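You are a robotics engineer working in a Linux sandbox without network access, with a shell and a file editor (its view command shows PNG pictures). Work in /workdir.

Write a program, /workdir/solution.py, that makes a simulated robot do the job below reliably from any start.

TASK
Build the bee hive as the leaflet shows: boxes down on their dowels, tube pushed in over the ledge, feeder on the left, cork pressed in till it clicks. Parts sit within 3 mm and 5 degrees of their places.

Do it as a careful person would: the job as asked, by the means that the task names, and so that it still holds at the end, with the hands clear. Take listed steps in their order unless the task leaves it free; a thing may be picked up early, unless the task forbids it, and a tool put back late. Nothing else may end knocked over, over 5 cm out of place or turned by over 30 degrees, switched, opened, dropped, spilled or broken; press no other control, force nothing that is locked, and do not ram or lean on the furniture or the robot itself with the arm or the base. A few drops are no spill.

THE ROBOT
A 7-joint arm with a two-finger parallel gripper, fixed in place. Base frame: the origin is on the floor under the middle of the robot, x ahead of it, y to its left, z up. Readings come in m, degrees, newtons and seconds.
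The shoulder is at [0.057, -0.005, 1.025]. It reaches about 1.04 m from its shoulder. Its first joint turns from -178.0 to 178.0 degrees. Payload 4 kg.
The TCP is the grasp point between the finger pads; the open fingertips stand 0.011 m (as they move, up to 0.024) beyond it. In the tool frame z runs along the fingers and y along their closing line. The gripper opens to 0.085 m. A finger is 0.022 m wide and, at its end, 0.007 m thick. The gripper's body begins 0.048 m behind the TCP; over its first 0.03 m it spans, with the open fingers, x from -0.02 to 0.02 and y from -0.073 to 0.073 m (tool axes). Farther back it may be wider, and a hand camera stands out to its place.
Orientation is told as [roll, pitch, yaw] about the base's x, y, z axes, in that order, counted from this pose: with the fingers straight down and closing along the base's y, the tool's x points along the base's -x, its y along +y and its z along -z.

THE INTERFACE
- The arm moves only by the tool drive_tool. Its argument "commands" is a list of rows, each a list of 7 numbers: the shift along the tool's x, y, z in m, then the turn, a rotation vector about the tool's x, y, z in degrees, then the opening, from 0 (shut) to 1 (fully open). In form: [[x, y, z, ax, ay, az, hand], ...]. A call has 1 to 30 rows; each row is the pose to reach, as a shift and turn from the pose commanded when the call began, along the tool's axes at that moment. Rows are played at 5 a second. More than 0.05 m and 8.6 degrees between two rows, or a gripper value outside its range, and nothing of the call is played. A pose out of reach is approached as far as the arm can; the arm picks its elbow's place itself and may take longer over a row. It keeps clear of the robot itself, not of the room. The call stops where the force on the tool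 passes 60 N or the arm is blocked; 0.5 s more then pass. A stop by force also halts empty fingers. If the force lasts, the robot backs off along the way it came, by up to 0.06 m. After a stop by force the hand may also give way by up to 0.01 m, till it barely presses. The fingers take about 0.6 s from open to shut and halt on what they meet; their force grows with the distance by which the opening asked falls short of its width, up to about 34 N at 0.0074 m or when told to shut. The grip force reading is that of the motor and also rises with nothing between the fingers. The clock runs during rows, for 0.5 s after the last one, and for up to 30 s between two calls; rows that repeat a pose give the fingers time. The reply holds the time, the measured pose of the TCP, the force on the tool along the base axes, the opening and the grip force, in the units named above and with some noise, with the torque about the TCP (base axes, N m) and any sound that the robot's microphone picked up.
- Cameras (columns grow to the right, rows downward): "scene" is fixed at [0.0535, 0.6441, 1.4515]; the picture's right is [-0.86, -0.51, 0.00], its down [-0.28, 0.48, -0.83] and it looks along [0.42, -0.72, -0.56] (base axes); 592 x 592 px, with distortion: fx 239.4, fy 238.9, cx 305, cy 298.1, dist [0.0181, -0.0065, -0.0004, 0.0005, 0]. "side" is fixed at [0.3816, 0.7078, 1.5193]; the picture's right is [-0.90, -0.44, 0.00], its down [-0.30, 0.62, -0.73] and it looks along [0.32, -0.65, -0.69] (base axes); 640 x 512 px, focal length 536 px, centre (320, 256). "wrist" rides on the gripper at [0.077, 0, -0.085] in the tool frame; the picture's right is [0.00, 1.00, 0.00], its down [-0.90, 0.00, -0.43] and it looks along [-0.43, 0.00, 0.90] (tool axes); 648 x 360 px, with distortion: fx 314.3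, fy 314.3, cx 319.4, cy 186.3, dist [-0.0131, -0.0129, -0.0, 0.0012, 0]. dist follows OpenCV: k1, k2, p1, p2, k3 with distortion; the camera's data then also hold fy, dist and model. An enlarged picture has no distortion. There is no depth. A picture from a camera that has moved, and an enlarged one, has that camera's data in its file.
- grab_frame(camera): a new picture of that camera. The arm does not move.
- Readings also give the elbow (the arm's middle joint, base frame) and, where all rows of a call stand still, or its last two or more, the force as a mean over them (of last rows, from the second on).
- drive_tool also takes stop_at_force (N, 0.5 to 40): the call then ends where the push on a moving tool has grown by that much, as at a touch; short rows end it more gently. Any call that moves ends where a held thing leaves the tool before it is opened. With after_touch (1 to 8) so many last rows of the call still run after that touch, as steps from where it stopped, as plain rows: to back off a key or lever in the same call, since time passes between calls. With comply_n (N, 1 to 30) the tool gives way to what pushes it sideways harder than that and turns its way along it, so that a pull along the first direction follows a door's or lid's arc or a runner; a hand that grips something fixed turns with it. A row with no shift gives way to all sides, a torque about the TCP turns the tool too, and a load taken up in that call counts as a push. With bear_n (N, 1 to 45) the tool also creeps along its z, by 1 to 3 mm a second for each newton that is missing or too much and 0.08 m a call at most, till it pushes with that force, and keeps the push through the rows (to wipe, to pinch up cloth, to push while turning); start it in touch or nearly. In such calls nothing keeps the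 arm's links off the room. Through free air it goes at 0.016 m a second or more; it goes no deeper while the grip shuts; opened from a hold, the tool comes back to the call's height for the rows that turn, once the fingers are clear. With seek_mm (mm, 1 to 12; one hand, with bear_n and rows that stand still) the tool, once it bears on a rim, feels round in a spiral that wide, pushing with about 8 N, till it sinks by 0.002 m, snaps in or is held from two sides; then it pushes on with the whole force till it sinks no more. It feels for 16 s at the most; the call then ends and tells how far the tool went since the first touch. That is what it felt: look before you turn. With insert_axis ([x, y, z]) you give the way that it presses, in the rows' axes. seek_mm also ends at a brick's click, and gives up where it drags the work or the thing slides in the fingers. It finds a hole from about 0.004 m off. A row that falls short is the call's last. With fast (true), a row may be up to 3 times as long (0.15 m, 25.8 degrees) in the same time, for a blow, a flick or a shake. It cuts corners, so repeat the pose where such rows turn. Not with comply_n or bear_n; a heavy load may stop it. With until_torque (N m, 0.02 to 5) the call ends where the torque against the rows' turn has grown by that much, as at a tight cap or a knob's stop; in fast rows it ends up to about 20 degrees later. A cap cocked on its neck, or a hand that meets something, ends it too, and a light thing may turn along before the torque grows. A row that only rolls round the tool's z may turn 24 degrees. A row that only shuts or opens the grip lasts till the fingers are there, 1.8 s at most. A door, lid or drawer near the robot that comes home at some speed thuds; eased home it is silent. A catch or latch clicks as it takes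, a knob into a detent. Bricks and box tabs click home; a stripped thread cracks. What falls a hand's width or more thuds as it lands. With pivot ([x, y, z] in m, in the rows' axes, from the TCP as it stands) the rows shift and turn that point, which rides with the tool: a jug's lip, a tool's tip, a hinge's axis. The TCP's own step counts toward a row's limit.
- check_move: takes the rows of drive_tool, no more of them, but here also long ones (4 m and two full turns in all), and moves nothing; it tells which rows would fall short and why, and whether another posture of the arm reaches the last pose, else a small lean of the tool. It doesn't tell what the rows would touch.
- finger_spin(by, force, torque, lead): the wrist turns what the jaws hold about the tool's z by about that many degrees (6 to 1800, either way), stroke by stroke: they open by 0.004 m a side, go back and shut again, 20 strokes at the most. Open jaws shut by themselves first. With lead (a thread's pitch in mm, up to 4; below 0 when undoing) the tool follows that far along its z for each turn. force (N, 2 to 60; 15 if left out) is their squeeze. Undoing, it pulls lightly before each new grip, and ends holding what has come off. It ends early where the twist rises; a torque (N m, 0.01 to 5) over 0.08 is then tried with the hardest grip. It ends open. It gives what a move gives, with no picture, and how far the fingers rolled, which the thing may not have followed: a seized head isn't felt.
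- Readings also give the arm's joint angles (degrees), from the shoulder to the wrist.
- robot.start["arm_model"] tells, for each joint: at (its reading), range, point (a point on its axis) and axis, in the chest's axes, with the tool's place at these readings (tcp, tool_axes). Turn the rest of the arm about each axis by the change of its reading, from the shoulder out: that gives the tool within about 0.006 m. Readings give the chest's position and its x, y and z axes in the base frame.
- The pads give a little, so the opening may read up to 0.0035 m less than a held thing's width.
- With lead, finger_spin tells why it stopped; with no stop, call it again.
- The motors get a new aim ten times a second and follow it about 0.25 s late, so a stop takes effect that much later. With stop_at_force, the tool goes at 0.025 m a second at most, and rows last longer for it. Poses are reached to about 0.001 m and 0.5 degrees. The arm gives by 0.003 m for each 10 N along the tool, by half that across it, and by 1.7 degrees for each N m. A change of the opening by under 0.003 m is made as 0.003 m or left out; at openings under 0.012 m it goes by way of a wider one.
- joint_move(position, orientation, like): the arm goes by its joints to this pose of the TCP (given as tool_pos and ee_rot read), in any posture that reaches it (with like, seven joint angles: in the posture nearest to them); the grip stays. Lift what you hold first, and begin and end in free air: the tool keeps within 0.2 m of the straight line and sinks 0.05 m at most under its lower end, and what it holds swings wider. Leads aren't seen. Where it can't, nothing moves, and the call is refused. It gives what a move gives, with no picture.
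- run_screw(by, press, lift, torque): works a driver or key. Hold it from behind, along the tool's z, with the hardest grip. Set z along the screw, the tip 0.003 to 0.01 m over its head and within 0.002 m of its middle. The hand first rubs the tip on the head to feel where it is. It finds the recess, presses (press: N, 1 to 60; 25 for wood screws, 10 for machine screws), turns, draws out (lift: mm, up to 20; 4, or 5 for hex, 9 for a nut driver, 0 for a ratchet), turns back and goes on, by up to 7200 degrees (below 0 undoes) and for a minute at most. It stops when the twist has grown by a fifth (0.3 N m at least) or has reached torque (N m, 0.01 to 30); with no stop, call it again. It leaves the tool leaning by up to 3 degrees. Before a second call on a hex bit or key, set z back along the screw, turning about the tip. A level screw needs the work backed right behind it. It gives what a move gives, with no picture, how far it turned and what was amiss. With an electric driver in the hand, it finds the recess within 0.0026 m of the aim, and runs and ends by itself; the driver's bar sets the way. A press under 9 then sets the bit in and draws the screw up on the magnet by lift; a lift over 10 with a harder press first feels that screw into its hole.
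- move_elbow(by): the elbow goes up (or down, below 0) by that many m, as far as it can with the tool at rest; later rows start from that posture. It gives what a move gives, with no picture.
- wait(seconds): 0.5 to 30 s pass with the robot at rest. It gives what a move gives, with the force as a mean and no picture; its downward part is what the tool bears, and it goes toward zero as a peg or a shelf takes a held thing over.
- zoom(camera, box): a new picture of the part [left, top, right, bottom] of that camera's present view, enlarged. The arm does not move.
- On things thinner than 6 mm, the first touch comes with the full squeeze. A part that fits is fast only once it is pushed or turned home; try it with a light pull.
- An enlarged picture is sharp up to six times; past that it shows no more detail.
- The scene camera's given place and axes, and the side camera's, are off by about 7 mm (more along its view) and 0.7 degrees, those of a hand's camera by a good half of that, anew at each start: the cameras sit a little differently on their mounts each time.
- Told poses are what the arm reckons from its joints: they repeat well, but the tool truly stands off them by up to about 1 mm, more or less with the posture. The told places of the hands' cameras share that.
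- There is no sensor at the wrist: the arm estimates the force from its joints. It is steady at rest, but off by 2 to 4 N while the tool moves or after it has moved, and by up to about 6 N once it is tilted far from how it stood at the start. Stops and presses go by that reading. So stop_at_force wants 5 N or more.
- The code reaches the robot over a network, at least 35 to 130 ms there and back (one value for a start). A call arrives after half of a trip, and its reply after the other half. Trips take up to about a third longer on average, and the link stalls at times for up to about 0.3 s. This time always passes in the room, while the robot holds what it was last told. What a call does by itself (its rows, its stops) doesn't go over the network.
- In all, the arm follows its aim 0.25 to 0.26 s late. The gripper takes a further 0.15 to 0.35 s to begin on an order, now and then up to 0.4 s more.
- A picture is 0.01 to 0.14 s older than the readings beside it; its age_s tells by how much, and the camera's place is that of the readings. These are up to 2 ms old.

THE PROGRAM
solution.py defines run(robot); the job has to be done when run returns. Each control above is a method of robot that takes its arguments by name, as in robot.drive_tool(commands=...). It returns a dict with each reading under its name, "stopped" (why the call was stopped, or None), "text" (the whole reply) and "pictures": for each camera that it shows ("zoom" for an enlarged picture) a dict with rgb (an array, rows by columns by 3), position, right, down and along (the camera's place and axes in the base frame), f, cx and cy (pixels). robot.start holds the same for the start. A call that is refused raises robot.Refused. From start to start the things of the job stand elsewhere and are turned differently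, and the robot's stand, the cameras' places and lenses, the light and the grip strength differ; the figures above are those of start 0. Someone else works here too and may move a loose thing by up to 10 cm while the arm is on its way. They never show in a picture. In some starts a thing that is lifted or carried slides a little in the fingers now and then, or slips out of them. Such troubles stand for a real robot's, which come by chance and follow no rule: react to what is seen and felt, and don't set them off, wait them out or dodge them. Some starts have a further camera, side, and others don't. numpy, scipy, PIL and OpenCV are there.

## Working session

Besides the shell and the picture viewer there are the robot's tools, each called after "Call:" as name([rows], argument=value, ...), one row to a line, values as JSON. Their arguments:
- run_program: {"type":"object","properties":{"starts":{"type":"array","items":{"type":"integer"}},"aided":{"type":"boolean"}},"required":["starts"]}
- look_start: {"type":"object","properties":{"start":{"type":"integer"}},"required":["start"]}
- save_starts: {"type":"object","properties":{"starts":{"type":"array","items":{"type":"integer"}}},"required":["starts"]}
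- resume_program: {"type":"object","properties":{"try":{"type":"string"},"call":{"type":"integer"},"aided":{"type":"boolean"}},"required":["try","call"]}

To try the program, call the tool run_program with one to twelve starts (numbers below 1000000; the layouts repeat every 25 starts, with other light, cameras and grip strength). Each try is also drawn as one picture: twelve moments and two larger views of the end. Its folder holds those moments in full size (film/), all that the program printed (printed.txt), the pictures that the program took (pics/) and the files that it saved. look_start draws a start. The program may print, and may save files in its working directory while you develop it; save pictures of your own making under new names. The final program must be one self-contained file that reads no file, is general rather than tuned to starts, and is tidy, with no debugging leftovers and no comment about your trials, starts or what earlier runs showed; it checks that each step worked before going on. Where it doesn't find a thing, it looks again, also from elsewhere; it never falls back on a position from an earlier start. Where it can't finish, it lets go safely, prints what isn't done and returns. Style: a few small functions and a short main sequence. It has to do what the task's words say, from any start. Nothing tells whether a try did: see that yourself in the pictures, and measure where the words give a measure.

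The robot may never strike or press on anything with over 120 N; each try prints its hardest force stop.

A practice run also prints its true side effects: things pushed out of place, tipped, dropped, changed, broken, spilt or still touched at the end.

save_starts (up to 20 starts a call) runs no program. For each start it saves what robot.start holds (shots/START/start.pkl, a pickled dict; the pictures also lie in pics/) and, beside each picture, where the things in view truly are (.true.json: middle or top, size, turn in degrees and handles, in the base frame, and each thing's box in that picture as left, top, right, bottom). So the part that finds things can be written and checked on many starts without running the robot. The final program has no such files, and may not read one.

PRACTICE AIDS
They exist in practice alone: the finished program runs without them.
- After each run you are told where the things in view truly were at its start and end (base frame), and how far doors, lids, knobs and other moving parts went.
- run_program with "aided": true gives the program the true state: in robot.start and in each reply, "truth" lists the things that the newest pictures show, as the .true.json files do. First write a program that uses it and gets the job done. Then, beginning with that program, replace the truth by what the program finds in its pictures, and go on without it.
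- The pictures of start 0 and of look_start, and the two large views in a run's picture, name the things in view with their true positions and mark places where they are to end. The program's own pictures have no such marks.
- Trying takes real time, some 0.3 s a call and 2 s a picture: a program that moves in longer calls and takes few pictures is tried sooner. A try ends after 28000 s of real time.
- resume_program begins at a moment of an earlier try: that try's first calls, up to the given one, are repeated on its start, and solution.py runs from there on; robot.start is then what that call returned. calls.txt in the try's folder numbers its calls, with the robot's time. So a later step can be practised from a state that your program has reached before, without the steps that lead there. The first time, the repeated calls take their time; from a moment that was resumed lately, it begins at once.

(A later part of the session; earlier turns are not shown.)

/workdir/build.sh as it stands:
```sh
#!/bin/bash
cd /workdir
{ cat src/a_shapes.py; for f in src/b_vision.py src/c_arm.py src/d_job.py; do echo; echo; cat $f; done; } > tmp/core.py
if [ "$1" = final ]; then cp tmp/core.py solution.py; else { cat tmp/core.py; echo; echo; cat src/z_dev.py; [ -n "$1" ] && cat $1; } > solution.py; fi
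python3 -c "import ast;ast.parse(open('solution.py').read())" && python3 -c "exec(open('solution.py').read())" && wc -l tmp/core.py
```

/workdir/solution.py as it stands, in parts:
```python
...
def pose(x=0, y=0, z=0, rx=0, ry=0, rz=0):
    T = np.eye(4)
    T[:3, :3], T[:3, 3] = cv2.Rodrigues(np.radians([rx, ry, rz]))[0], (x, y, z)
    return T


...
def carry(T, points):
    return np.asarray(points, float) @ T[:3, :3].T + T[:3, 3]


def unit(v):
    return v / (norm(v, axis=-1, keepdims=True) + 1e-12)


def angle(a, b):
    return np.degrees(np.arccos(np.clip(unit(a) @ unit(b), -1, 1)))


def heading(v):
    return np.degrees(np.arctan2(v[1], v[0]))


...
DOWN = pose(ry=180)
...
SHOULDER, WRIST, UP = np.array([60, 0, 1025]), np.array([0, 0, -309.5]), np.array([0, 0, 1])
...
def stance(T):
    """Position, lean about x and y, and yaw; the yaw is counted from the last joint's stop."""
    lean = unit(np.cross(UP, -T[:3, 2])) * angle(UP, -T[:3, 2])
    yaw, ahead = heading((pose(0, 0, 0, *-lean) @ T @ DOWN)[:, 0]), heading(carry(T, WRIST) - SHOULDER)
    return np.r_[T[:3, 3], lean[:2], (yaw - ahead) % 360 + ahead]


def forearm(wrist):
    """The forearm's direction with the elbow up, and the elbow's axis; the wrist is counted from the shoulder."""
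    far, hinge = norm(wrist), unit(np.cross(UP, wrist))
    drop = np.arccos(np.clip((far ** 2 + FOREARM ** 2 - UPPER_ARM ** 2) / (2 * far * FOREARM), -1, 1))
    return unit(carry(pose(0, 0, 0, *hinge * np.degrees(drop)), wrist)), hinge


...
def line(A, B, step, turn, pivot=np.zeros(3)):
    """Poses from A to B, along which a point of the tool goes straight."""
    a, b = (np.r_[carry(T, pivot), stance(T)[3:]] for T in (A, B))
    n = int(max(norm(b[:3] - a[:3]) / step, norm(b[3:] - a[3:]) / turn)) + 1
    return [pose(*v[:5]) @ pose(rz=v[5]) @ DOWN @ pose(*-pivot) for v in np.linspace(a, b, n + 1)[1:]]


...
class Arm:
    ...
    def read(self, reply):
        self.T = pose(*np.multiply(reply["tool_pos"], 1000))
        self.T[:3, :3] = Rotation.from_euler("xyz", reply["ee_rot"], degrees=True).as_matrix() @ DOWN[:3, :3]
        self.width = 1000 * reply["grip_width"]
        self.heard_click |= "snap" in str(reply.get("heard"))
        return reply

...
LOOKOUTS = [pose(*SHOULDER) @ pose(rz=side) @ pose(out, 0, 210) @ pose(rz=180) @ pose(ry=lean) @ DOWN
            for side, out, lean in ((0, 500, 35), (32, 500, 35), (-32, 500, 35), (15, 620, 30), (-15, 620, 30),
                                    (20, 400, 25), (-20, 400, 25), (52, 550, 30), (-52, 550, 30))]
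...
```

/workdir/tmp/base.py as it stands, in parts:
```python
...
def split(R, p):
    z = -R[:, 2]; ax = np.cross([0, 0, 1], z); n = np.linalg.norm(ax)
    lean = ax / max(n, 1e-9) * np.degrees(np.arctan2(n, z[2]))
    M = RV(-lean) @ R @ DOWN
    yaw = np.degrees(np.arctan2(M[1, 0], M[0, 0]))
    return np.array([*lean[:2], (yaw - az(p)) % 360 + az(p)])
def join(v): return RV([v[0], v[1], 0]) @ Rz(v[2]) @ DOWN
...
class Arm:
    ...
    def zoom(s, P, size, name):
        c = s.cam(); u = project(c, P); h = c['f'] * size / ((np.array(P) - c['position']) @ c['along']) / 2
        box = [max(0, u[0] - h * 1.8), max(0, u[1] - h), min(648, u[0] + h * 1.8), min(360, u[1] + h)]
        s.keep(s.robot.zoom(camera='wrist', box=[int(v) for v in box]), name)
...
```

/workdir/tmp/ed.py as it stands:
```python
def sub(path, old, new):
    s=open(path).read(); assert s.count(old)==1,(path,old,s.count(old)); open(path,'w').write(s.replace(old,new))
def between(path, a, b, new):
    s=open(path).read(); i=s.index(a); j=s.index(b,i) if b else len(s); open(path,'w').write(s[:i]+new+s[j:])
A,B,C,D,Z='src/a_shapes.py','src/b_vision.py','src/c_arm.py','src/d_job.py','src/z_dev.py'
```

```bash
cd /workdir; cat > tmp/e6.py <<'E'
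exec(open('tmp/ed.py').read())
between(C,'def strain(T, most=726):','def line(A, B','''def attainable(T, most):
    """Whether the wrist is within a distance of the shoulder, and not bent too far."""
    wrist = carry(T, WRIST) - SHOULDER
    return 300 < norm(wrist) < most and angle(forearm(wrist)[0], T[:3, 2]) <= 114


def strain(T, most=726):
    """How awkward a pose of the tool is for the arm; infinite where the arm can't take it."""
    wrist = carry(T, WRIST) - SHOULDER
    if wrist[0] < 100 or T[2, 2] > -0.48 or not attainable(T, most):
        return np.inf
    (along, hinge), twist = forearm(wrist), abs(stance(T)[5] - heading(wrist) - 180)
    if np.cross(along, T[:3, 2]) @ hinge < 0.2 or twist > 160:
        return np.inf
    return (angle(UP, -T[:3, 2]) / 15) ** 2 + (max(norm(wrist) - 690, 0) / 20) ** 2 + (twist / 130) ** 4


def raised(T, z):
    """The pose at least at a height, leaning outward as far as the arm's joints demand."""
    T = pose(z=max(z - T[2, 3], 0)) @ T
    spot, hinge = pose(*T[:3, 3]), unit(np.cross(T[:3, 3] - SHOULDER, UP))
    leans = (spot @ pose(0, 0, 0, *hinge * a) @ inv(spot) @ T for a in range(0, 60, 2))
    return next((lean for lean in leans if attainable(lean, 728)), T)


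''')
E
python3 tmp/e6.py; ./build.sh final; python3 - <<'E'
exec(open('/workdir/solution.py').read())
print([round(strain(T),1) for T in LOOKOUTS],[attainable(T,728) for T in LOOKOUTS])
T=pose(527,-109,1025,2,30)@pose(rz=177)@DOWN
print(stance(T).round(),stance(raised(T,0)).round())
E
awk 'length>120{print FILENAME": "FNR": "length}' solution.py; python3 -m pyflakes solution.py 2>&1 | head; grep -n -i -E "open\(|truth|pickle|debug|trial|start [0-9]" solution.py; sed -n '/^class Builder/,$p' solution.py | sed -n '50,125p'
```

```text
1083 tmp/core.py
[np.float64(5.4), np.float64(5.4), np.float64(5.4), np.float64(4.0), np.float64(4.0), np.float64(2.8), np.float64(2.8), np.float64(4.0), np.float64(4.0)] [np.True_, np.True_, np.True_, np.True_, np.True_, np.True_, np.True_, np.True_, np.True_]
[ 527. -109. 1025.    2.   30.  177.] [ 5.270e+02 -1.090e+02  1.025e+03  1.000e+00  2.600e+01  1.770e+02]
python3.13: No module named pyflakes
            starts = self.holds(part, part.T, part.grasps, around(21, 3))
        cost, *route = link(starts, ends)
        if cost == np.inf:
            raise Trouble("there is no way to take it")
        return route

    def pick(self, part, grasp, tool, spun):
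        arm = self.arm
        arm.grip(grasp.width + ROOM)
        self.travel(tool @ pose(z=-50))
        shot, sigma = self.shot(part.centre, 90 if part.small else 300), (4, 4, 0.3, 0.1, 0.1, 2)
        quality, part.T = refine(shot, part.shape, spun, sigma)
        rivals = sweep(shot, part.shape, [spun], grid(around(part.span / 4, 2), around(part.span / 4, 2), [0]), 2)
        if quality < max(0.5, best(refine(shot, part.shape, T, sigma) for T in rivals)[0] - 0.12):
            raise Trouble("it has been moved")
        tool = part.T @ inv(spun) @ tool
        arm.move(tool, step=5, stop_at_force=10)
        arm.settle(tool)
        arm.grip(0)
        if not -4.5 < arm.width - grasp.width < 3:
            arm.grip(grasp.width + ROOM)
            raise Trouble("the fingers have missed it")
        self.load, self.grasp, self.origin, self.girth, part.presses = part, grasp.tool, part.T, grasp.width, 0
        if not part.small and part.centre[2] < self.table + 35:
            self.spots.append(part.centre)
        way = part.goal[:3, 2] if offset(part, part.T, part.goal)[0] < part.depth + 5 else UP
        arm.move(raised(pose(*30 * way) @ arm.T, 0), step=8)

    def check_hold(self):
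        """Measures how the part sits in the fingers; it may have slid down, and a box may have turned."""
        part, arm = self.load, self.arm
        part.T = arm.T @ inv(self.grasp)
        if arm.width < self.girth - 5:
            raise Trouble("it has slipped out")
        shot = self.shot(part.centre, 90 if part.small else 300)
        pads = arm.T @ pose(z=12, ry=heading(-arm.T[2, [2, 0]]))
        swing, aside, sigma = (0, 2, (1, 0.7, 4, 0.2, 0.3, 0.2)) if part.small else (24, 16, (5, 2, 5, 3, 5, 1))
        turns = [pads @ pose(ry=a) @ inv(pads) @ part.T for a in around(swing, 3)]
        guesses = sweep(shot, part.shape, turns, grid(around(aside, 1), [0], around(16, 1)) @ pads[:3, :3].T, 1)
        quality, T = refine(shot, part.shape, part.T, sigma, pads, NARROW)
        fits = [(quality + 0.05, T), refine(shot, part.shape, part.T, sigma, pads)]
        fits += [refine(shot, part.shape, T, sigma, pads, spans) for T, spans in product(guesses[:2], (WIDE, NARROW))]
        quality, T = best(fits)
        if quality < 0.5:
            raise Trouble("it can't be made out in the fingers")
        part.T, self.grasp = T, inv(T) @ arm.T

    def line_up(self, wanted, way):
        """Corrects the hand till the held part is at a pose, or nearly so along a way; tells whether it is."""
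        for _ in range(4):
            tool = wanted @ self.grasp
            if strain(tool, 734) == np.inf or not self.room(tool, hand_cloud(round(self.arm.width)), -1):
                return False
            self.arm.settle(tool)
            self.check_hold()
            along = way * ((self.load.centre - carry(wanted, self.load.shape.middle)) @ way)
            error = max(offset(self.load, pose(*-0.65 * along) @ self.load.T, wanted))
            if error < 0.8:
                break
        return error < 2

    def place(self, goal, way, depth, push):
        """Lines the held part up before its goal and moves it in against a way, till it bears."""
        arm = self.arm
        self.travel(pose(*way * (depth + 12 + SAG * way[2])) @ goal @ self.grasp)
        self.check_hold()
        aside = unit(np.cross(way, arm.T[:3, 1]))
        for shift in (0, 0, 2, -2):
            if not self.line_up(pose(*way * (depth + 5) + aside * shift) @ goal, way):
                break
            arm.creep(-way * (depth + 10 + push), push)
            if (arm.T @ inv(self.grasp) - goal)[:3, 3] @ way < max(depth / 2, 7):
                return self.let_go(way)
            arm.settle(pose(*way * depth) @ arm.T)
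        for top in [part for part in self.parts if not part.small and not part.loose][-1:]:
            top.loose = True
```

Call:
run_program(starts=[200,201,202,203,204,205,206,207,208,209,210,211])

```text
start 200: the program ran to its end; ended at 551 s after 275 calls; force stops 0; side effects: none; picture: runs/028_start200/film.png
truly, at the start (base frame, m): blue nest box middle [0.596, 0.2, 0.77], turned 6.0 degrees; green brood box middle [0.793, 0.2, 0.77], turned 106.0 degrees; yellow honey box middle [0.616, -0.23, 0.763], turned 23.0 degrees; yellow honey box middle [0.908, -0.071, 0.763], turned -13.0 degrees; red hive lid middle [0.601, -0.442, 0.759], turned -73.0 degrees; syrup feeder middle [0.754, 0.426, 0.77], turned -166.0 degrees; bamboo entrance tube middle [0.535, 0.337, 0.75], turned -60.0 degrees; cork middle [0.617, 0.361, 0.755], turned -57.0 degrees; feeder block middle [0.72, 0.33, 0.751], turned -90.0 degrees
truly, at the end (base frame, m): blue nest box middle [0.67, -0.01, 0.8], turned -90.0 degrees; green brood box middle [0.67, -0.01, 0.85], turned 90.0 degrees; yellow honey box middle [0.67, -0.01, 0.928], turned 90.0 degrees; yellow honey box middle [0.67, -0.01, 0.893], turned -90.0 degrees; red hive lid middle [0.67, -0.01, 0.959], turned -90.0 degrees; syrup feeder middle [0.67, 0.027, 0.974], turned 134.0 degrees; bamboo entrance tube middle [0.6, -0.01, 0.795], turned -89.0 degrees; cork middle [0.67, -0.046, 0.963], turned -147.0 degrees
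The hive is built.

start 201: the program ran to its end; ended at 1056 s after 561 calls; force stops 0; side effects: hive tube on the floor; picture: runs/028_start201/film.png
truly, at the start (base frame, m): blue nest box middle [0.628, 0.206, 0.77], turned 92.0 degrees; green brood box middle [0.861, 0.221, 0.77], turned -136.0 degrees; yellow honey box middle [0.631, -0.13, 0.763], turned 2.0 degrees; yellow honey box middle [0.876, -0.119, 0.763], turned -12.0 degrees; red hive lid middle [0.649, -0.344, 0.759], turned 175.0 degrees; syrup feeder middle [0.607, 0.47, 0.77], turned 48.0 degrees; bamboo entrance tube middle [0.633, 0.396, 0.75], turned -71.0 degrees; cork middle [0.701, 0.343, 0.755], turned -133.0 degrees
truly, at the end (base frame, m): blue nest box middle [0.72, 0.04, 0.8], turned -90.0 degrees; green brood box middle [0.861, 0.221, 0.77], turned -136.0 degrees; yellow honey box middle [0.631, -0.13, 0.763], turned 2.0 degrees; yellow honey box middle [0.876, -0.119, 0.763], turned -12.0 degrees; red hive lid middle [0.649, -0.344, 0.759], turned 175.0 degrees; syrup feeder middle [0.607, 0.47, 0.77], turned 48.0 degrees; bamboo entrance tube middle [0.336, 0.178, 0.011], turned -36.0 degrees; cork middle [0.701, 0.343, 0.755], turned -133.0 degrees
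entrance tube: the arm stopped short (stopped in row 11: the held thing left the tool; the commanded pose is now the measured one)
entrance tube: not found: entrance tube
entrance tube: not found: entrance tube
entrance tube: not found: entrance tube
entrance tube: not found: entrance tube
entrance tube: not found: entrance tube
entrance tube: it is not where it was
entrance tube: not found: entrance tube
Not done: entrance tube, brood box, lower honey box, upper honey box, lid, cork, feeder, the cork's click

start 202: the program ran to its end; ended at 553 s after 275 calls; force stops 0; side effects: none; picture: runs/028_start202/film.png
truly, at the start (base frame, m): blue nest box middle [0.522, 0.223, 0.77], turned -92.0 degrees; green brood box middle [0.709, 0.208, 0.77], turned -86.0 degrees; yellow honey box middle [0.534, -0.199, 0.763], turned -83.0 degrees; yellow honey box middle [0.804, -0.171, 0.763], turned -140.0 degrees; red hive lid middle [0.604, -0.384, 0.759], turned -178.0 degrees; syrup feeder middle [0.784, 0.342, 0.77], turned 57.0 degrees; bamboo entrance tube middle [0.564, 0.343, 0.75], turned -105.0 degrees; cork middle [0.646, 0.445, 0.755], turned -118.0 degrees
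truly, at the end (base frame, m): blue nest box middle [0.62, -0.01, 0.8], turned -90.0 degrees; green brood box middle [0.62, -0.01, 0.85], turned -90.0 degrees; yellow honey box middle [0.62, -0.01, 0.928], turned -90.0 degrees; yellow honey box middle [0.62, -0.01, 0.893], turned -90.0 degrees; red hive lid middle [0.62, -0.01, 0.959], turned -90.0 degrees; syrup feeder middle [0.621, 0.025, 0.974], turned -34.0 degrees; bamboo entrance tube middle [0.549, -0.01, 0.795], turned -90.0 degrees; cork middle [0.62, -0.046, 0.963], turned -133.0 degrees
The hive is built.

start 203: the program ran to its end; ended at 557 s after 276 calls; force stops 0; side effects: none; picture: runs/028_start203/film.png
truly, at the start (base frame, m): blue nest box middle [0.565, 0.239, 0.77], turned 111.0 degrees; green brood box middle [0.794, 0.245, 0.77], turned 18.0 degrees; yellow honey box middle [0.573, -0.14, 0.763], turned -1.0 degrees; yellow honey box middle [0.81, -0.134, 0.763], turned 26.0 degrees; red hive lid middle [0.644, -0.42, 0.759], turned -59.0 degrees; syrup feeder middle [0.637, 0.448, 0.77], turned 56.0 degrees; bamboo entrance tube middle [0.541, 0.391, 0.75], turned -70.0 degrees; cork middle [0.613, 0.367, 0.755], turned -81.0 degrees
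truly, at the end (base frame, m): blue nest box middle [0.67, 0.04, 0.8], turned -90.0 degrees; green brood box middle [0.67, 0.04, 0.85], turned -90.0 degrees; yellow honey box middle [0.67, 0.04, 0.928], turned 90.0 degrees; yellow honey box middle [0.67, 0.041, 0.893], turned 90.0 degrees; red hive lid middle [0.671, 0.04, 0.959], turned -90.0 degrees; syrup feeder middle [0.671, 0.077, 0.974], turned 69.0 degrees; bamboo entrance tube middle [0.599, 0.04, 0.795], turned -87.0 degrees; cork middle [0.671, 0.004, 0.963], turned -53.0 degrees
The hive is built.

start 204: the program ran to its end; ended at 564 s after 290 calls; force stops 0; side effects: none; picture: runs/028_start204/film.png
truly, at the start (base frame, m): blue nest box middle [0.578, 0.266, 0.77], turned 5.0 degrees; green brood box middle [0.765, 0.275, 0.77], turned -81.0 degrees; yellow honey box middle [0.612, -0.104, 0.763], turned -83.0 degrees; yellow honey box middle [0.845, -0.143, 0.763], turned -9.0 degrees; red hive lid middle [0.642, -0.32, 0.759], turned -159.0 degrees; syrup feeder middle [0.729, 0.533, 0.77], turned -104.0 degrees; bamboo entrance tube middle [0.556, 0.456, 0.75], turned -117.0 degrees; cork middle [0.557, 0.396, 0.755], turned 39.0 degrees
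truly, at the end (base frame, m): blue nest box middle [0.67, 0.09, 0.8], turned -90.0 degrees; green brood box middle [0.67, 0.09, 0.85], turned -90.0 degrees; yellow honey box middle [0.67, 0.09, 0.928], turned -90.0 degrees; yellow honey box middle [0.67, 0.09, 0.893], turned 90.0 degrees; red hive lid middle [0.669, 0.09, 0.959], turned -90.0 degrees; syrup feeder middle [0.669, 0.127, 0.974], turned -89.0 degrees; bamboo entrance tube middle [0.6, 0.091, 0.795], turned -90.0 degrees; cork middle [0.669, 0.054, 0.963], turned 57.0 degrees
upper honey box: it has been moved
The hive is built.

start 205: the program ran to its end; ended at 592 s after 300 calls; force stops 0; side effects: none; picture: runs/028_start205/film.png
truly, at the start (base frame, m): blue nest box middle [0.522, 0.248, 0.77], turned 104.0 degrees; green brood box middle [0.704, 0.255, 0.77], turned -81.0 degrees; yellow honey box middle [0.542, -0.155, 0.763], turned -73.0 degrees; yellow honey box middle [0.834, 0.01, 0.763], turned 75.0 degrees; red hive lid middle [0.587, -0.372, 0.759], turned 93.0 degrees; syrup feeder middle [0.67, 0.38, 0.776], turned -90.0 degrees; bamboo entrance tube middle [0.524, 0.374, 0.75], turned -122.0 degrees; cork middle [0.705, 0.454, 0.755], turned -63.0 degrees
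truly, at the end (base frame, m): blue nest box middle [0.62, 0.04, 0.8], turned -90.0 degrees; green brood box middle [0.62, 0.039, 0.85], turned -90.0 degrees; yellow honey box middle [0.621, 0.04, 0.928], turned -90.0 degrees; yellow honey box middle [0.62, 0.039, 0.893], turned 90.0 degrees; red hive lid middle [0.621, 0.04, 0.959], turned -90.0 degrees; syrup feeder middle [0.621, 0.076, 0.974], turned -120.0 degrees; bamboo entrance tube middle [0.55, 0.039, 0.795], turned -87.0 degrees; cork middle [0.621, 0.004, 0.963], turned -33.0 degrees
lower honey box: it has been moved
lower honey box: it is not where it was
The hive is built.

start 206: the program ran to its end; ended at 544 s after 271 calls; force stops 0; side effects: none; picture: runs/028_start206/film.png
truly, at the start (base frame, m): blue nest box middle [0.473, 0.229, 0.77], turned -77.0 degrees; green brood box middle [0.697, 0.232, 0.77], turned -87.0 degrees; yellow honey box middle [0.484, -0.163, 0.763], turned 102.0 degrees; yellow honey box middle [0.715, -0.125, 0.763], turned -16.0 degrees; red hive lid middle [0.633, -0.374, 0.759], turned 156.0 degrees; syrup feeder middle [0.504, 0.503, 0.77], turned -176.0 degrees; bamboo entrance tube middle [0.524, 0.423, 0.75], turned -97.0 degrees; cork middle [0.464, 0.39, 0.755], turned -101.0 degrees
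truly, at the end (base frame, m): blue nest box middle [0.57, 0.04, 0.8], turned -90.0 degrees; green brood box middle [0.57, 0.04, 0.85], turned -90.0 degrees; yellow honey box middle [0.57, 0.04, 0.928], turned 90.0 degrees; yellow honey box middle [0.57, 0.04, 0.893], turned -90.0 degrees; red hive lid middle [0.57, 0.04, 0.959], turned -90.0 degrees; syrup feeder middle [0.571, 0.076, 0.974], turned -147.0 degrees; bamboo entrance tube middle [0.499, 0.04, 0.795], turned -88.0 degrees; cork middle [0.57, 0.004, 0.963], turned -93.0 degrees
The hive is built.

start 207: the program ran to its end; ended at 592 s after 298 calls; force stops 0; side effects: none; picture: runs/028_start207/film.png
truly, at the start (base frame, m): blue nest box middle [0.472, 0.306, 0.77], turned -114.0 degrees; green brood box middle [0.661, 0.273, 0.77], turned -97.0 degrees; yellow honey box middle [0.507, -0.138, 0.763], turned -81.0 degrees; yellow honey box middle [0.785, -0.029, 0.763], turned -106.0 degrees; red hive lid middle [0.502, -0.378, 0.759], turned 47.0 degrees; syrup feeder middle [0.629, 0.496, 0.77], turned 64.0 degrees; bamboo entrance tube middle [0.428, 0.462, 0.75], turned -102.0 degrees; cork middle [0.526, 0.436, 0.755], turned 163.0 degrees; feeder block middle [0.62, 0.43, 0.751], turned -90.0 degrees
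truly, at the end (base frame, m): blue nest box middle [0.57, 0.09, 0.8], turned -90.0 degrees; green brood box middle [0.57, 0.09, 0.85], turned -90.0 degrees; yellow honey box middle [0.57, 0.09, 0.928], turned -90.0 degrees; yellow honey box middle [0.57, 0.09, 0.893], turned -90.0 degrees; red hive lid middle [0.57, 0.09, 0.959], turned -90.0 degrees; syrup feeder middle [0.571, 0.127, 0.974], turned 78.0 degrees; bamboo entrance tube middle [0.499, 0.089, 0.795], turned -87.0 degrees; cork middle [0.57, 0.054, 0.963], turned 174.0 degrees
The hive is built.

start 208: the program ran to its end; ended at 588 s after 305 calls; force stops 0; side effects: none; picture: runs/028_start208/film.png
truly, at the start (base frame, m): blue nest box middle [0.515, 0.322, 0.77], turned -84.0 degrees; green brood box middle [0.774, 0.268, 0.77], turned 45.0 degrees; yellow honey box middle [0.57, -0.125, 0.763], turned 77.0 degrees; yellow honey box middle [0.851, 0.027, 0.763], turned 71.0 degrees; red hive lid middle [0.697, -0.329, 0.759], turned 48.0 degrees; syrup feeder middle [0.754, 0.484, 0.77], turned -60.0 degrees; bamboo entrance tube middle [0.524, 0.431, 0.75], turned -93.0 degrees; cork middle [0.476, 0.53, 0.755], turned 78.0 degrees
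truly, at the end (base frame, m): blue nest box middle [0.62, 0.09, 0.8], turned -90.0 degrees; green brood box middle [0.62, 0.09, 0.85], turned 90.0 degrees; yellow honey box middle [0.62, 0.09, 0.928], turned 90.0 degrees; yellow honey box middle [0.62, 0.09, 0.893], turned 90.0 degrees; red hive lid middle [0.62, 0.09, 0.959], turned -90.0 degrees; syrup feeder middle [0.62, 0.127, 0.974], turned -30.0 degrees; bamboo entrance tube middle [0.55, 0.09, 0.795], turned -90.0 degrees; cork middle [0.62, 0.054, 0.963], turned 79.0 degrees
The hive is built.

start 209: the program ran to its end; ended at 994 s after 446 calls; force stops 0; side effects: none; picture: runs/028_start209/film.png
truly, at the start (base frame, m): blue nest box middle [0.463, 0.307, 0.77], turned -1.0 degrees; green brood box middle [0.666, 0.26, 0.77], turned -104.0 degrees; yellow honey box middle [0.539, -0.175, 0.763], turned -92.0 degrees; yellow honey box middle [0.784, -0.032, 0.763], turned -129.0 degrees; red hive lid middle [0.572, -0.399, 0.759], turned 134.0 degrees; syrup feeder middle [0.705, 0.402, 0.757], turned -151.0 degrees; bamboo entrance tube middle [0.428, 0.455, 0.75], turned -80.0 degrees; cork middle [0.527, 0.462, 0.755], turned 111.0 degrees
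truly, at the end (base frame, m): blue nest box middle [0.57, 0.09, 0.8], turned -90.0 degrees; green brood box middle [0.57, 0.09, 0.85], turned -90.0 degrees; yellow honey box middle [0.571, 0.09, 0.928], turned -90.0 degrees; yellow honey box middle [0.57, 0.089, 0.893], turned -90.0 degrees; red hive lid middle [0.571, 0.09, 0.959], turned -90.0 degrees; syrup feeder middle [0.571, 0.125, 0.974], turned -175.0 degrees; bamboo entrance tube middle [0.5, 0.09, 0.795], turned -88.0 degrees; cork middle [0.571, 0.054, 0.963], turned 99.0 degrees
nest box: it has been moved
cork: the arm stopped short (stopped in row 7: the held thing left the tool; the commanded pose is now the measured one)
cork: the arm stopped short (stopped in row 16: the held thing left the tool; the commanded pose is now the measured one)
cork: the arm stopped short (out of reach)
cork: the arm stopped short (out of reach)
The hive is built.

start 210: the program ran to its end; ended at 538 s after 278 calls; force stops 0; side effects: none; picture: runs/028_start210/film.png
truly, at the start (base frame, m): blue nest box middle [0.529, 0.316, 0.77], turned 82.0 degrees; green brood box middle [0.706, 0.347, 0.77], turned -90.0 degrees; yellow honey box middle [0.561, -0.071, 0.763], turned -163.0 degrees; yellow honey box middle [0.769, 0.02, 0.763], turned 159.0 degrees; red hive lid middle [0.657, -0.361, 0.759], turned -38.0 degrees; syrup feeder middle [0.722, 0.56, 0.77], turned 12.0 degrees; bamboo entrance tube middle [0.48, 0.459, 0.75], turned -104.0 degrees; cork middle [0.61, 0.517, 0.755], turned -102.0 degrees
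truly, at the end (base frame, m): blue nest box middle [0.619, 0.139, 0.8], turned -90.0 degrees; green brood box middle [0.62, 0.14, 0.85], turned -90.0 degrees; yellow honey box middle [0.62, 0.14, 0.928], turned -90.0 degrees; yellow honey box middle [0.62, 0.14, 0.893], turned -90.0 degrees; red hive lid middle [0.619, 0.14, 0.959], turned -90.0 degrees; syrup feeder middle [0.619, 0.176, 0.974], turned 32.0 degrees; bamboo entrance tube middle [0.549, 0.139, 0.795], turned -88.0 degrees; cork middle [0.619, 0.104, 0.963], turned -61.0 degrees
The hive is built.

start 211: the program ran to its end; ended at 563 s after 284 calls; force stops 0; side effects: none; picture: runs/028_start211/film.png
truly, at the start (base frame, m): blue nest box middle [0.53, 0.259, 0.77], turned -91.0 degrees; green brood box middle [0.788, 0.187, 0.77], turned -65.0 degrees; yellow honey box middle [0.539, -0.176, 0.763], turned -176.0 degrees; yellow honey box middle [0.86, -0.123, 0.763], turned 119.0 degrees; red hive lid middle [0.589, -0.397, 0.759], turned -94.0 degrees; syrup feeder middle [0.638, 0.324, 0.77], turned 104.0 degrees; bamboo entrance tube middle [0.535, 0.361, 0.75], turned -85.0 degrees; cork middle [0.634, 0.471, 0.755], turned 157.0 degrees; feeder block middle [0.67, 0.38, 0.751], turned -90.0 degrees
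truly, at the end (base frame, m): blue nest box middle [0.62, 0.04, 0.8], turned -90.0 degrees; green brood box middle [0.62, 0.039, 0.85], turned 90.0 degrees; yellow honey box middle [0.619, 0.039, 0.928], turned -90.0 degrees; yellow honey box middle [0.62, 0.039, 0.893], turned 90.0 degrees; red hive lid middle [0.62, 0.039, 0.959], turned -90.0 degrees; syrup feeder middle [0.62, 0.075, 0.974], turned 121.0 degrees; bamboo entrance tube middle [0.55, 0.039, 0.795], turned -88.0 degrees; cork middle [0.62, 0.003, 0.963], turned 163.0 degrees
The hive is built.
```

```bash
cd /workdir; cp solution.py tmp/final_v4.py; cp -r src tmp/src_v4; sed -n 62,92p runs/028_start201/calls.txt | tr '\n' ';'; cat > solution.py <<'E'
def run(robot):
    s = robot.start
    print(s['text'][:600] if 'text' in s else s.keys())
    for i in range(14):
        r = robot.zoom(camera='scene', box=[0, 0, 592, 592])
        print(r['time'], [(t['centre'], t['yaw'], t['tilt']) for t in r.get('truth') or [] if 'tube' in t['name']])
        robot.wait(seconds=0.5) if i > 5 else None
E
```

```text
62 150.4 s drive_tool;63 151.7 s drive_tool;64 155.1 s drive_tool;65 156.3 s drive_tool;66 158.1 s drive_tool;67 158.2 s zoom;68 162.1 s drive_tool;69 163.1 s drive_tool;70 164.3 s drive_tool;71 164.4 s zoom;72 166.3 s zoom;73 169.9 s drive_tool;74 171.0 s drive_tool;75 173.2 s drive_tool;76 174.4 s drive_tool;77 175.6 s drive_tool;78 175.7 s zoom;79 178.5 s drive_tool;80 179.7 s drive_tool;81 181.3 s drive_tool;82 182.7 s drive_tool;83 185.6 s drive_tool;84 186.6 s drive_tool;85 187.6 s drive_tool;86 190.5 s drive_tool;87 192.5 s drive_tool;88 195.3 s drive_tool;89 196.5 s drive_tool;90 199.1 s drive_tool;91 199.1 s zoom;92 199.5 s zoom;
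```

Call:
resume_program(try="028_start201", call=86, aided=true)

```text
start 201: the program crashed; ended at 191 s after 1 calls; force stops 0; side effects: hive tube on the floor; picture: runs/029_start201/film.png
truly, at the start (base frame, m): blue nest box middle [0.628, 0.206, 0.77], turned 92.0 degrees; green brood box middle [0.861, 0.221, 0.77], turned -136.0 degrees; yellow honey box middle [0.631, -0.13, 0.763], turned 2.0 degrees; yellow honey box middle [0.876, -0.119, 0.763], turned -12.0 degrees; red hive lid middle [0.649, -0.344, 0.759], turned 175.0 degrees; syrup feeder middle [0.607, 0.47, 0.77], turned 48.0 degrees; bamboo entrance tube middle [0.633, 0.396, 0.75], turned -71.0 degrees; cork middle [0.701, 0.343, 0.755], turned -133.0 degrees
truly, at the end (base frame, m): blue nest box middle [0.72, 0.04, 0.8], turned -90.0 degrees; green brood box middle [0.861, 0.221, 0.77], turned -136.0 degrees; yellow honey box middle [0.631, -0.13, 0.763], turned 2.0 degrees; yellow honey box middle [0.876, -0.119, 0.763], turned -12.0 degrees; red hive lid middle [0.649, -0.344, 0.759], turned 175.0 degrees; syrup feeder middle [0.607, 0.47, 0.77], turned 48.0 degrees; bamboo entrance tube middle [0.504, 0.222, 0.74], turned -56.0 degrees; cork middle [0.701, 0.343, 0.755], turned -133.0 degrees; feeder block middle [0.77, 0.38, 0.751], turned -90.0 degrees
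time: 190.5
tool_pos: [0.5968, 0.042, 0.8172]
ee_rot: [0.5, 0.0, 179.6]
wrist_force: [1.6, 1.8, 0.1]
ft_torque: [-0.33, 0.3, 0.02]
grip_width: 0.0
gripper_force: 27.6
joint angles: [-4.1, 45.8, -15.2, 84.2, 14.4, 52.1, -16.0]
elbow: [0.3591, -0.0269, 1.3189]
joints allow a turn about the tool's z of: [210.0, -220.0]
chest position: [0.0001, -0.0, 1.0248]
chest axes: [[1.0, 0.0, 0.0], [0.0, 1.0, 0.0], [0.0, 0.0, 1.0]]
stopped in row 11: the held thing left the tool; the commanded pose is now the measured one
Traceback (most recent call last):
  File "solution.py", line 6, in run
    print(r['time'], [(t['centre'], t['yaw'], t['tilt']) for t in r.get('truth') or [] if 'tube' in t['name']])
          ~^^^^^^^^
KeyError: 'time'
```

```bash
cd /workdir; cp tmp/final_v4.py solution.py; python3 - <<'E'
import glob,re,numpy as np
np.set_printoptions(suppress=True,precision=1,linewidth=170)
rows=[]
for f in sorted(glob.glob('runs/02[3457]_*/log.txt')):
    L=open(f).read().split('\n')
    t=float(re.search(r"'floor', array\(\[(.*?)\]",''.join(L),re.S)[1].split(',')[2])-30
    for i,l in enumerate(L):
        m=re.search(r'plan entrance tube final (\w+) grasp (\d+) w(\d+) pick [\d.]+ \[(.*?)\] place [\d.]+ \[(.*?)\]',l)
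        if m:
            nxt=[x for x in L[i+1:i+4] if 'check_hold change' in x]
            if nxt:
                c=np.array(re.search(r'change \[(.*?)\]',nxt[0])[1].split(),float); p=np.array(m[4].split(),float); q=np.array(m[5].split(),float)
                rows.append(np.r_[p[2]-t,np.hypot(*p[3:5]),np.hypot(*q[3:5]),int(m[2]),c[:3]])
R=np.array(rows); print(len(R)); print('z-table, lean, lean, cost, slide xyz'); print(np.percentile(R,[0,10,50,90,100],axis=0)); print(np.sort(R[:,6]))
E
grep -B3 -A9 "left the tool" runs/025_start127/log.txt | grep -A6 "plan entrance" | grep -v recognise | cut -c1-200 | sed -E 's/ +/ /g'
```

```text
36
z-table, lean, lean, cost, slide xyz
[[25.6  0.   0.  10.  -1.  -1.1 -1.5]
 [25.8  0.   0.  10.  -0.4 -0.5 -1. ]
 [26.2  0.   0.  10.   0.1  0.  -0.4]
 [26.6  0.   0.  10.   0.7  0.8  0.3]
 [26.8  0.   1.  10.   1.3  0.9  1.2]]
[-1.5 -1.3 -1.  -1.  -1.  -0.9 -0.8 -0.7 -0.7 -0.7 -0.7 -0.6 -0.5 -0.5 -0.5 -0.5 -0.4 -0.4 -0.4 -0.3 -0.3 -0.3 -0.2 -0.2 -0.1 -0.1 -0.1 -0.   0.   0.   0.2  0.2  0.5
  0.5  0.6  1.2]
[118 271] plan entrance tube final True grasp 10 w21 pick 0.0 [550. 347. 766. -0. -0. 165.] place 9.6 [536. -9. 811. -0. -0. 181.] fits [] cpu 2.8
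[127 293] pick width 20.8 fits [0.94 0.94] cpu 0.6
[128 296] drive_tool {} pos [0.5237, 0.1686, 0.7967] F [0.6, 2.0, -0.1] M [-0.35, 0.19, -0.01] w 0.0 STOP stopped in row 10: the held thing left the tool; the commanded pose is now the measured 
[138 312] locate entrance tube at [ 558.54 178.11 750.35 -123.42 8.06 123.4 ] off goal [-43.58 187.59 16.4 0.25 12.5 179.28] err [-0.24 0.49 -0.66] yawerr 0.5 tilt 3 fits [0.95 0.96 0.9
--
[139 312] plan entrance tube final True grasp 10 w21 pick 0.0 [518. 183. 766. -0. -0. 173.] place 9.6 [536. -9. 811. -0. -0. 181.] fits [] cpu 2.4
[148 330] pick width 21.3 fits [0.96 0.96] cpu 0.6
[153 337] check_hold change [ 0.06 0.02 -0. -0. -0.04 -0.1 ] off goal [ 0.28 0.75 38.19 0.13 -0.3 179.9 ] w 21.3 err [0.29 0. 0.08] yawerr -72.2 tilt 5 fits [0.96 0.96 0.96] cpu 0.3
[155 339] check_hold change [-0.27 0.22 0.2 -0. -0.03 -0.08] off goal [ -0.65 -0.86 31.09 0.3 0.41 -179.79] w 21.3 err [-0.59 0.41 0.05] yawerr -55.5 tilt 5 fits [0.75 0.78 0.78] 
--
[194 408] check_neighbours [0.94] fits [0.94] cpu 0.3
[194 408] plan brood box final True grasp 0 w20 pick 0.0 [713. 148. 788. -0. -0. 184.] place 0.0 [621. -69. 869. -0. 0. 180.] fits [] cpu 6.8
```

```bash
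cd /workdir && cmp solution.py tmp/final_v4.py && echo same && wc -l solution.py && ls
```

```text
same
1083 solution.py
build.sh
pics
runs
shots
solution.py
src
start0
tmp
```

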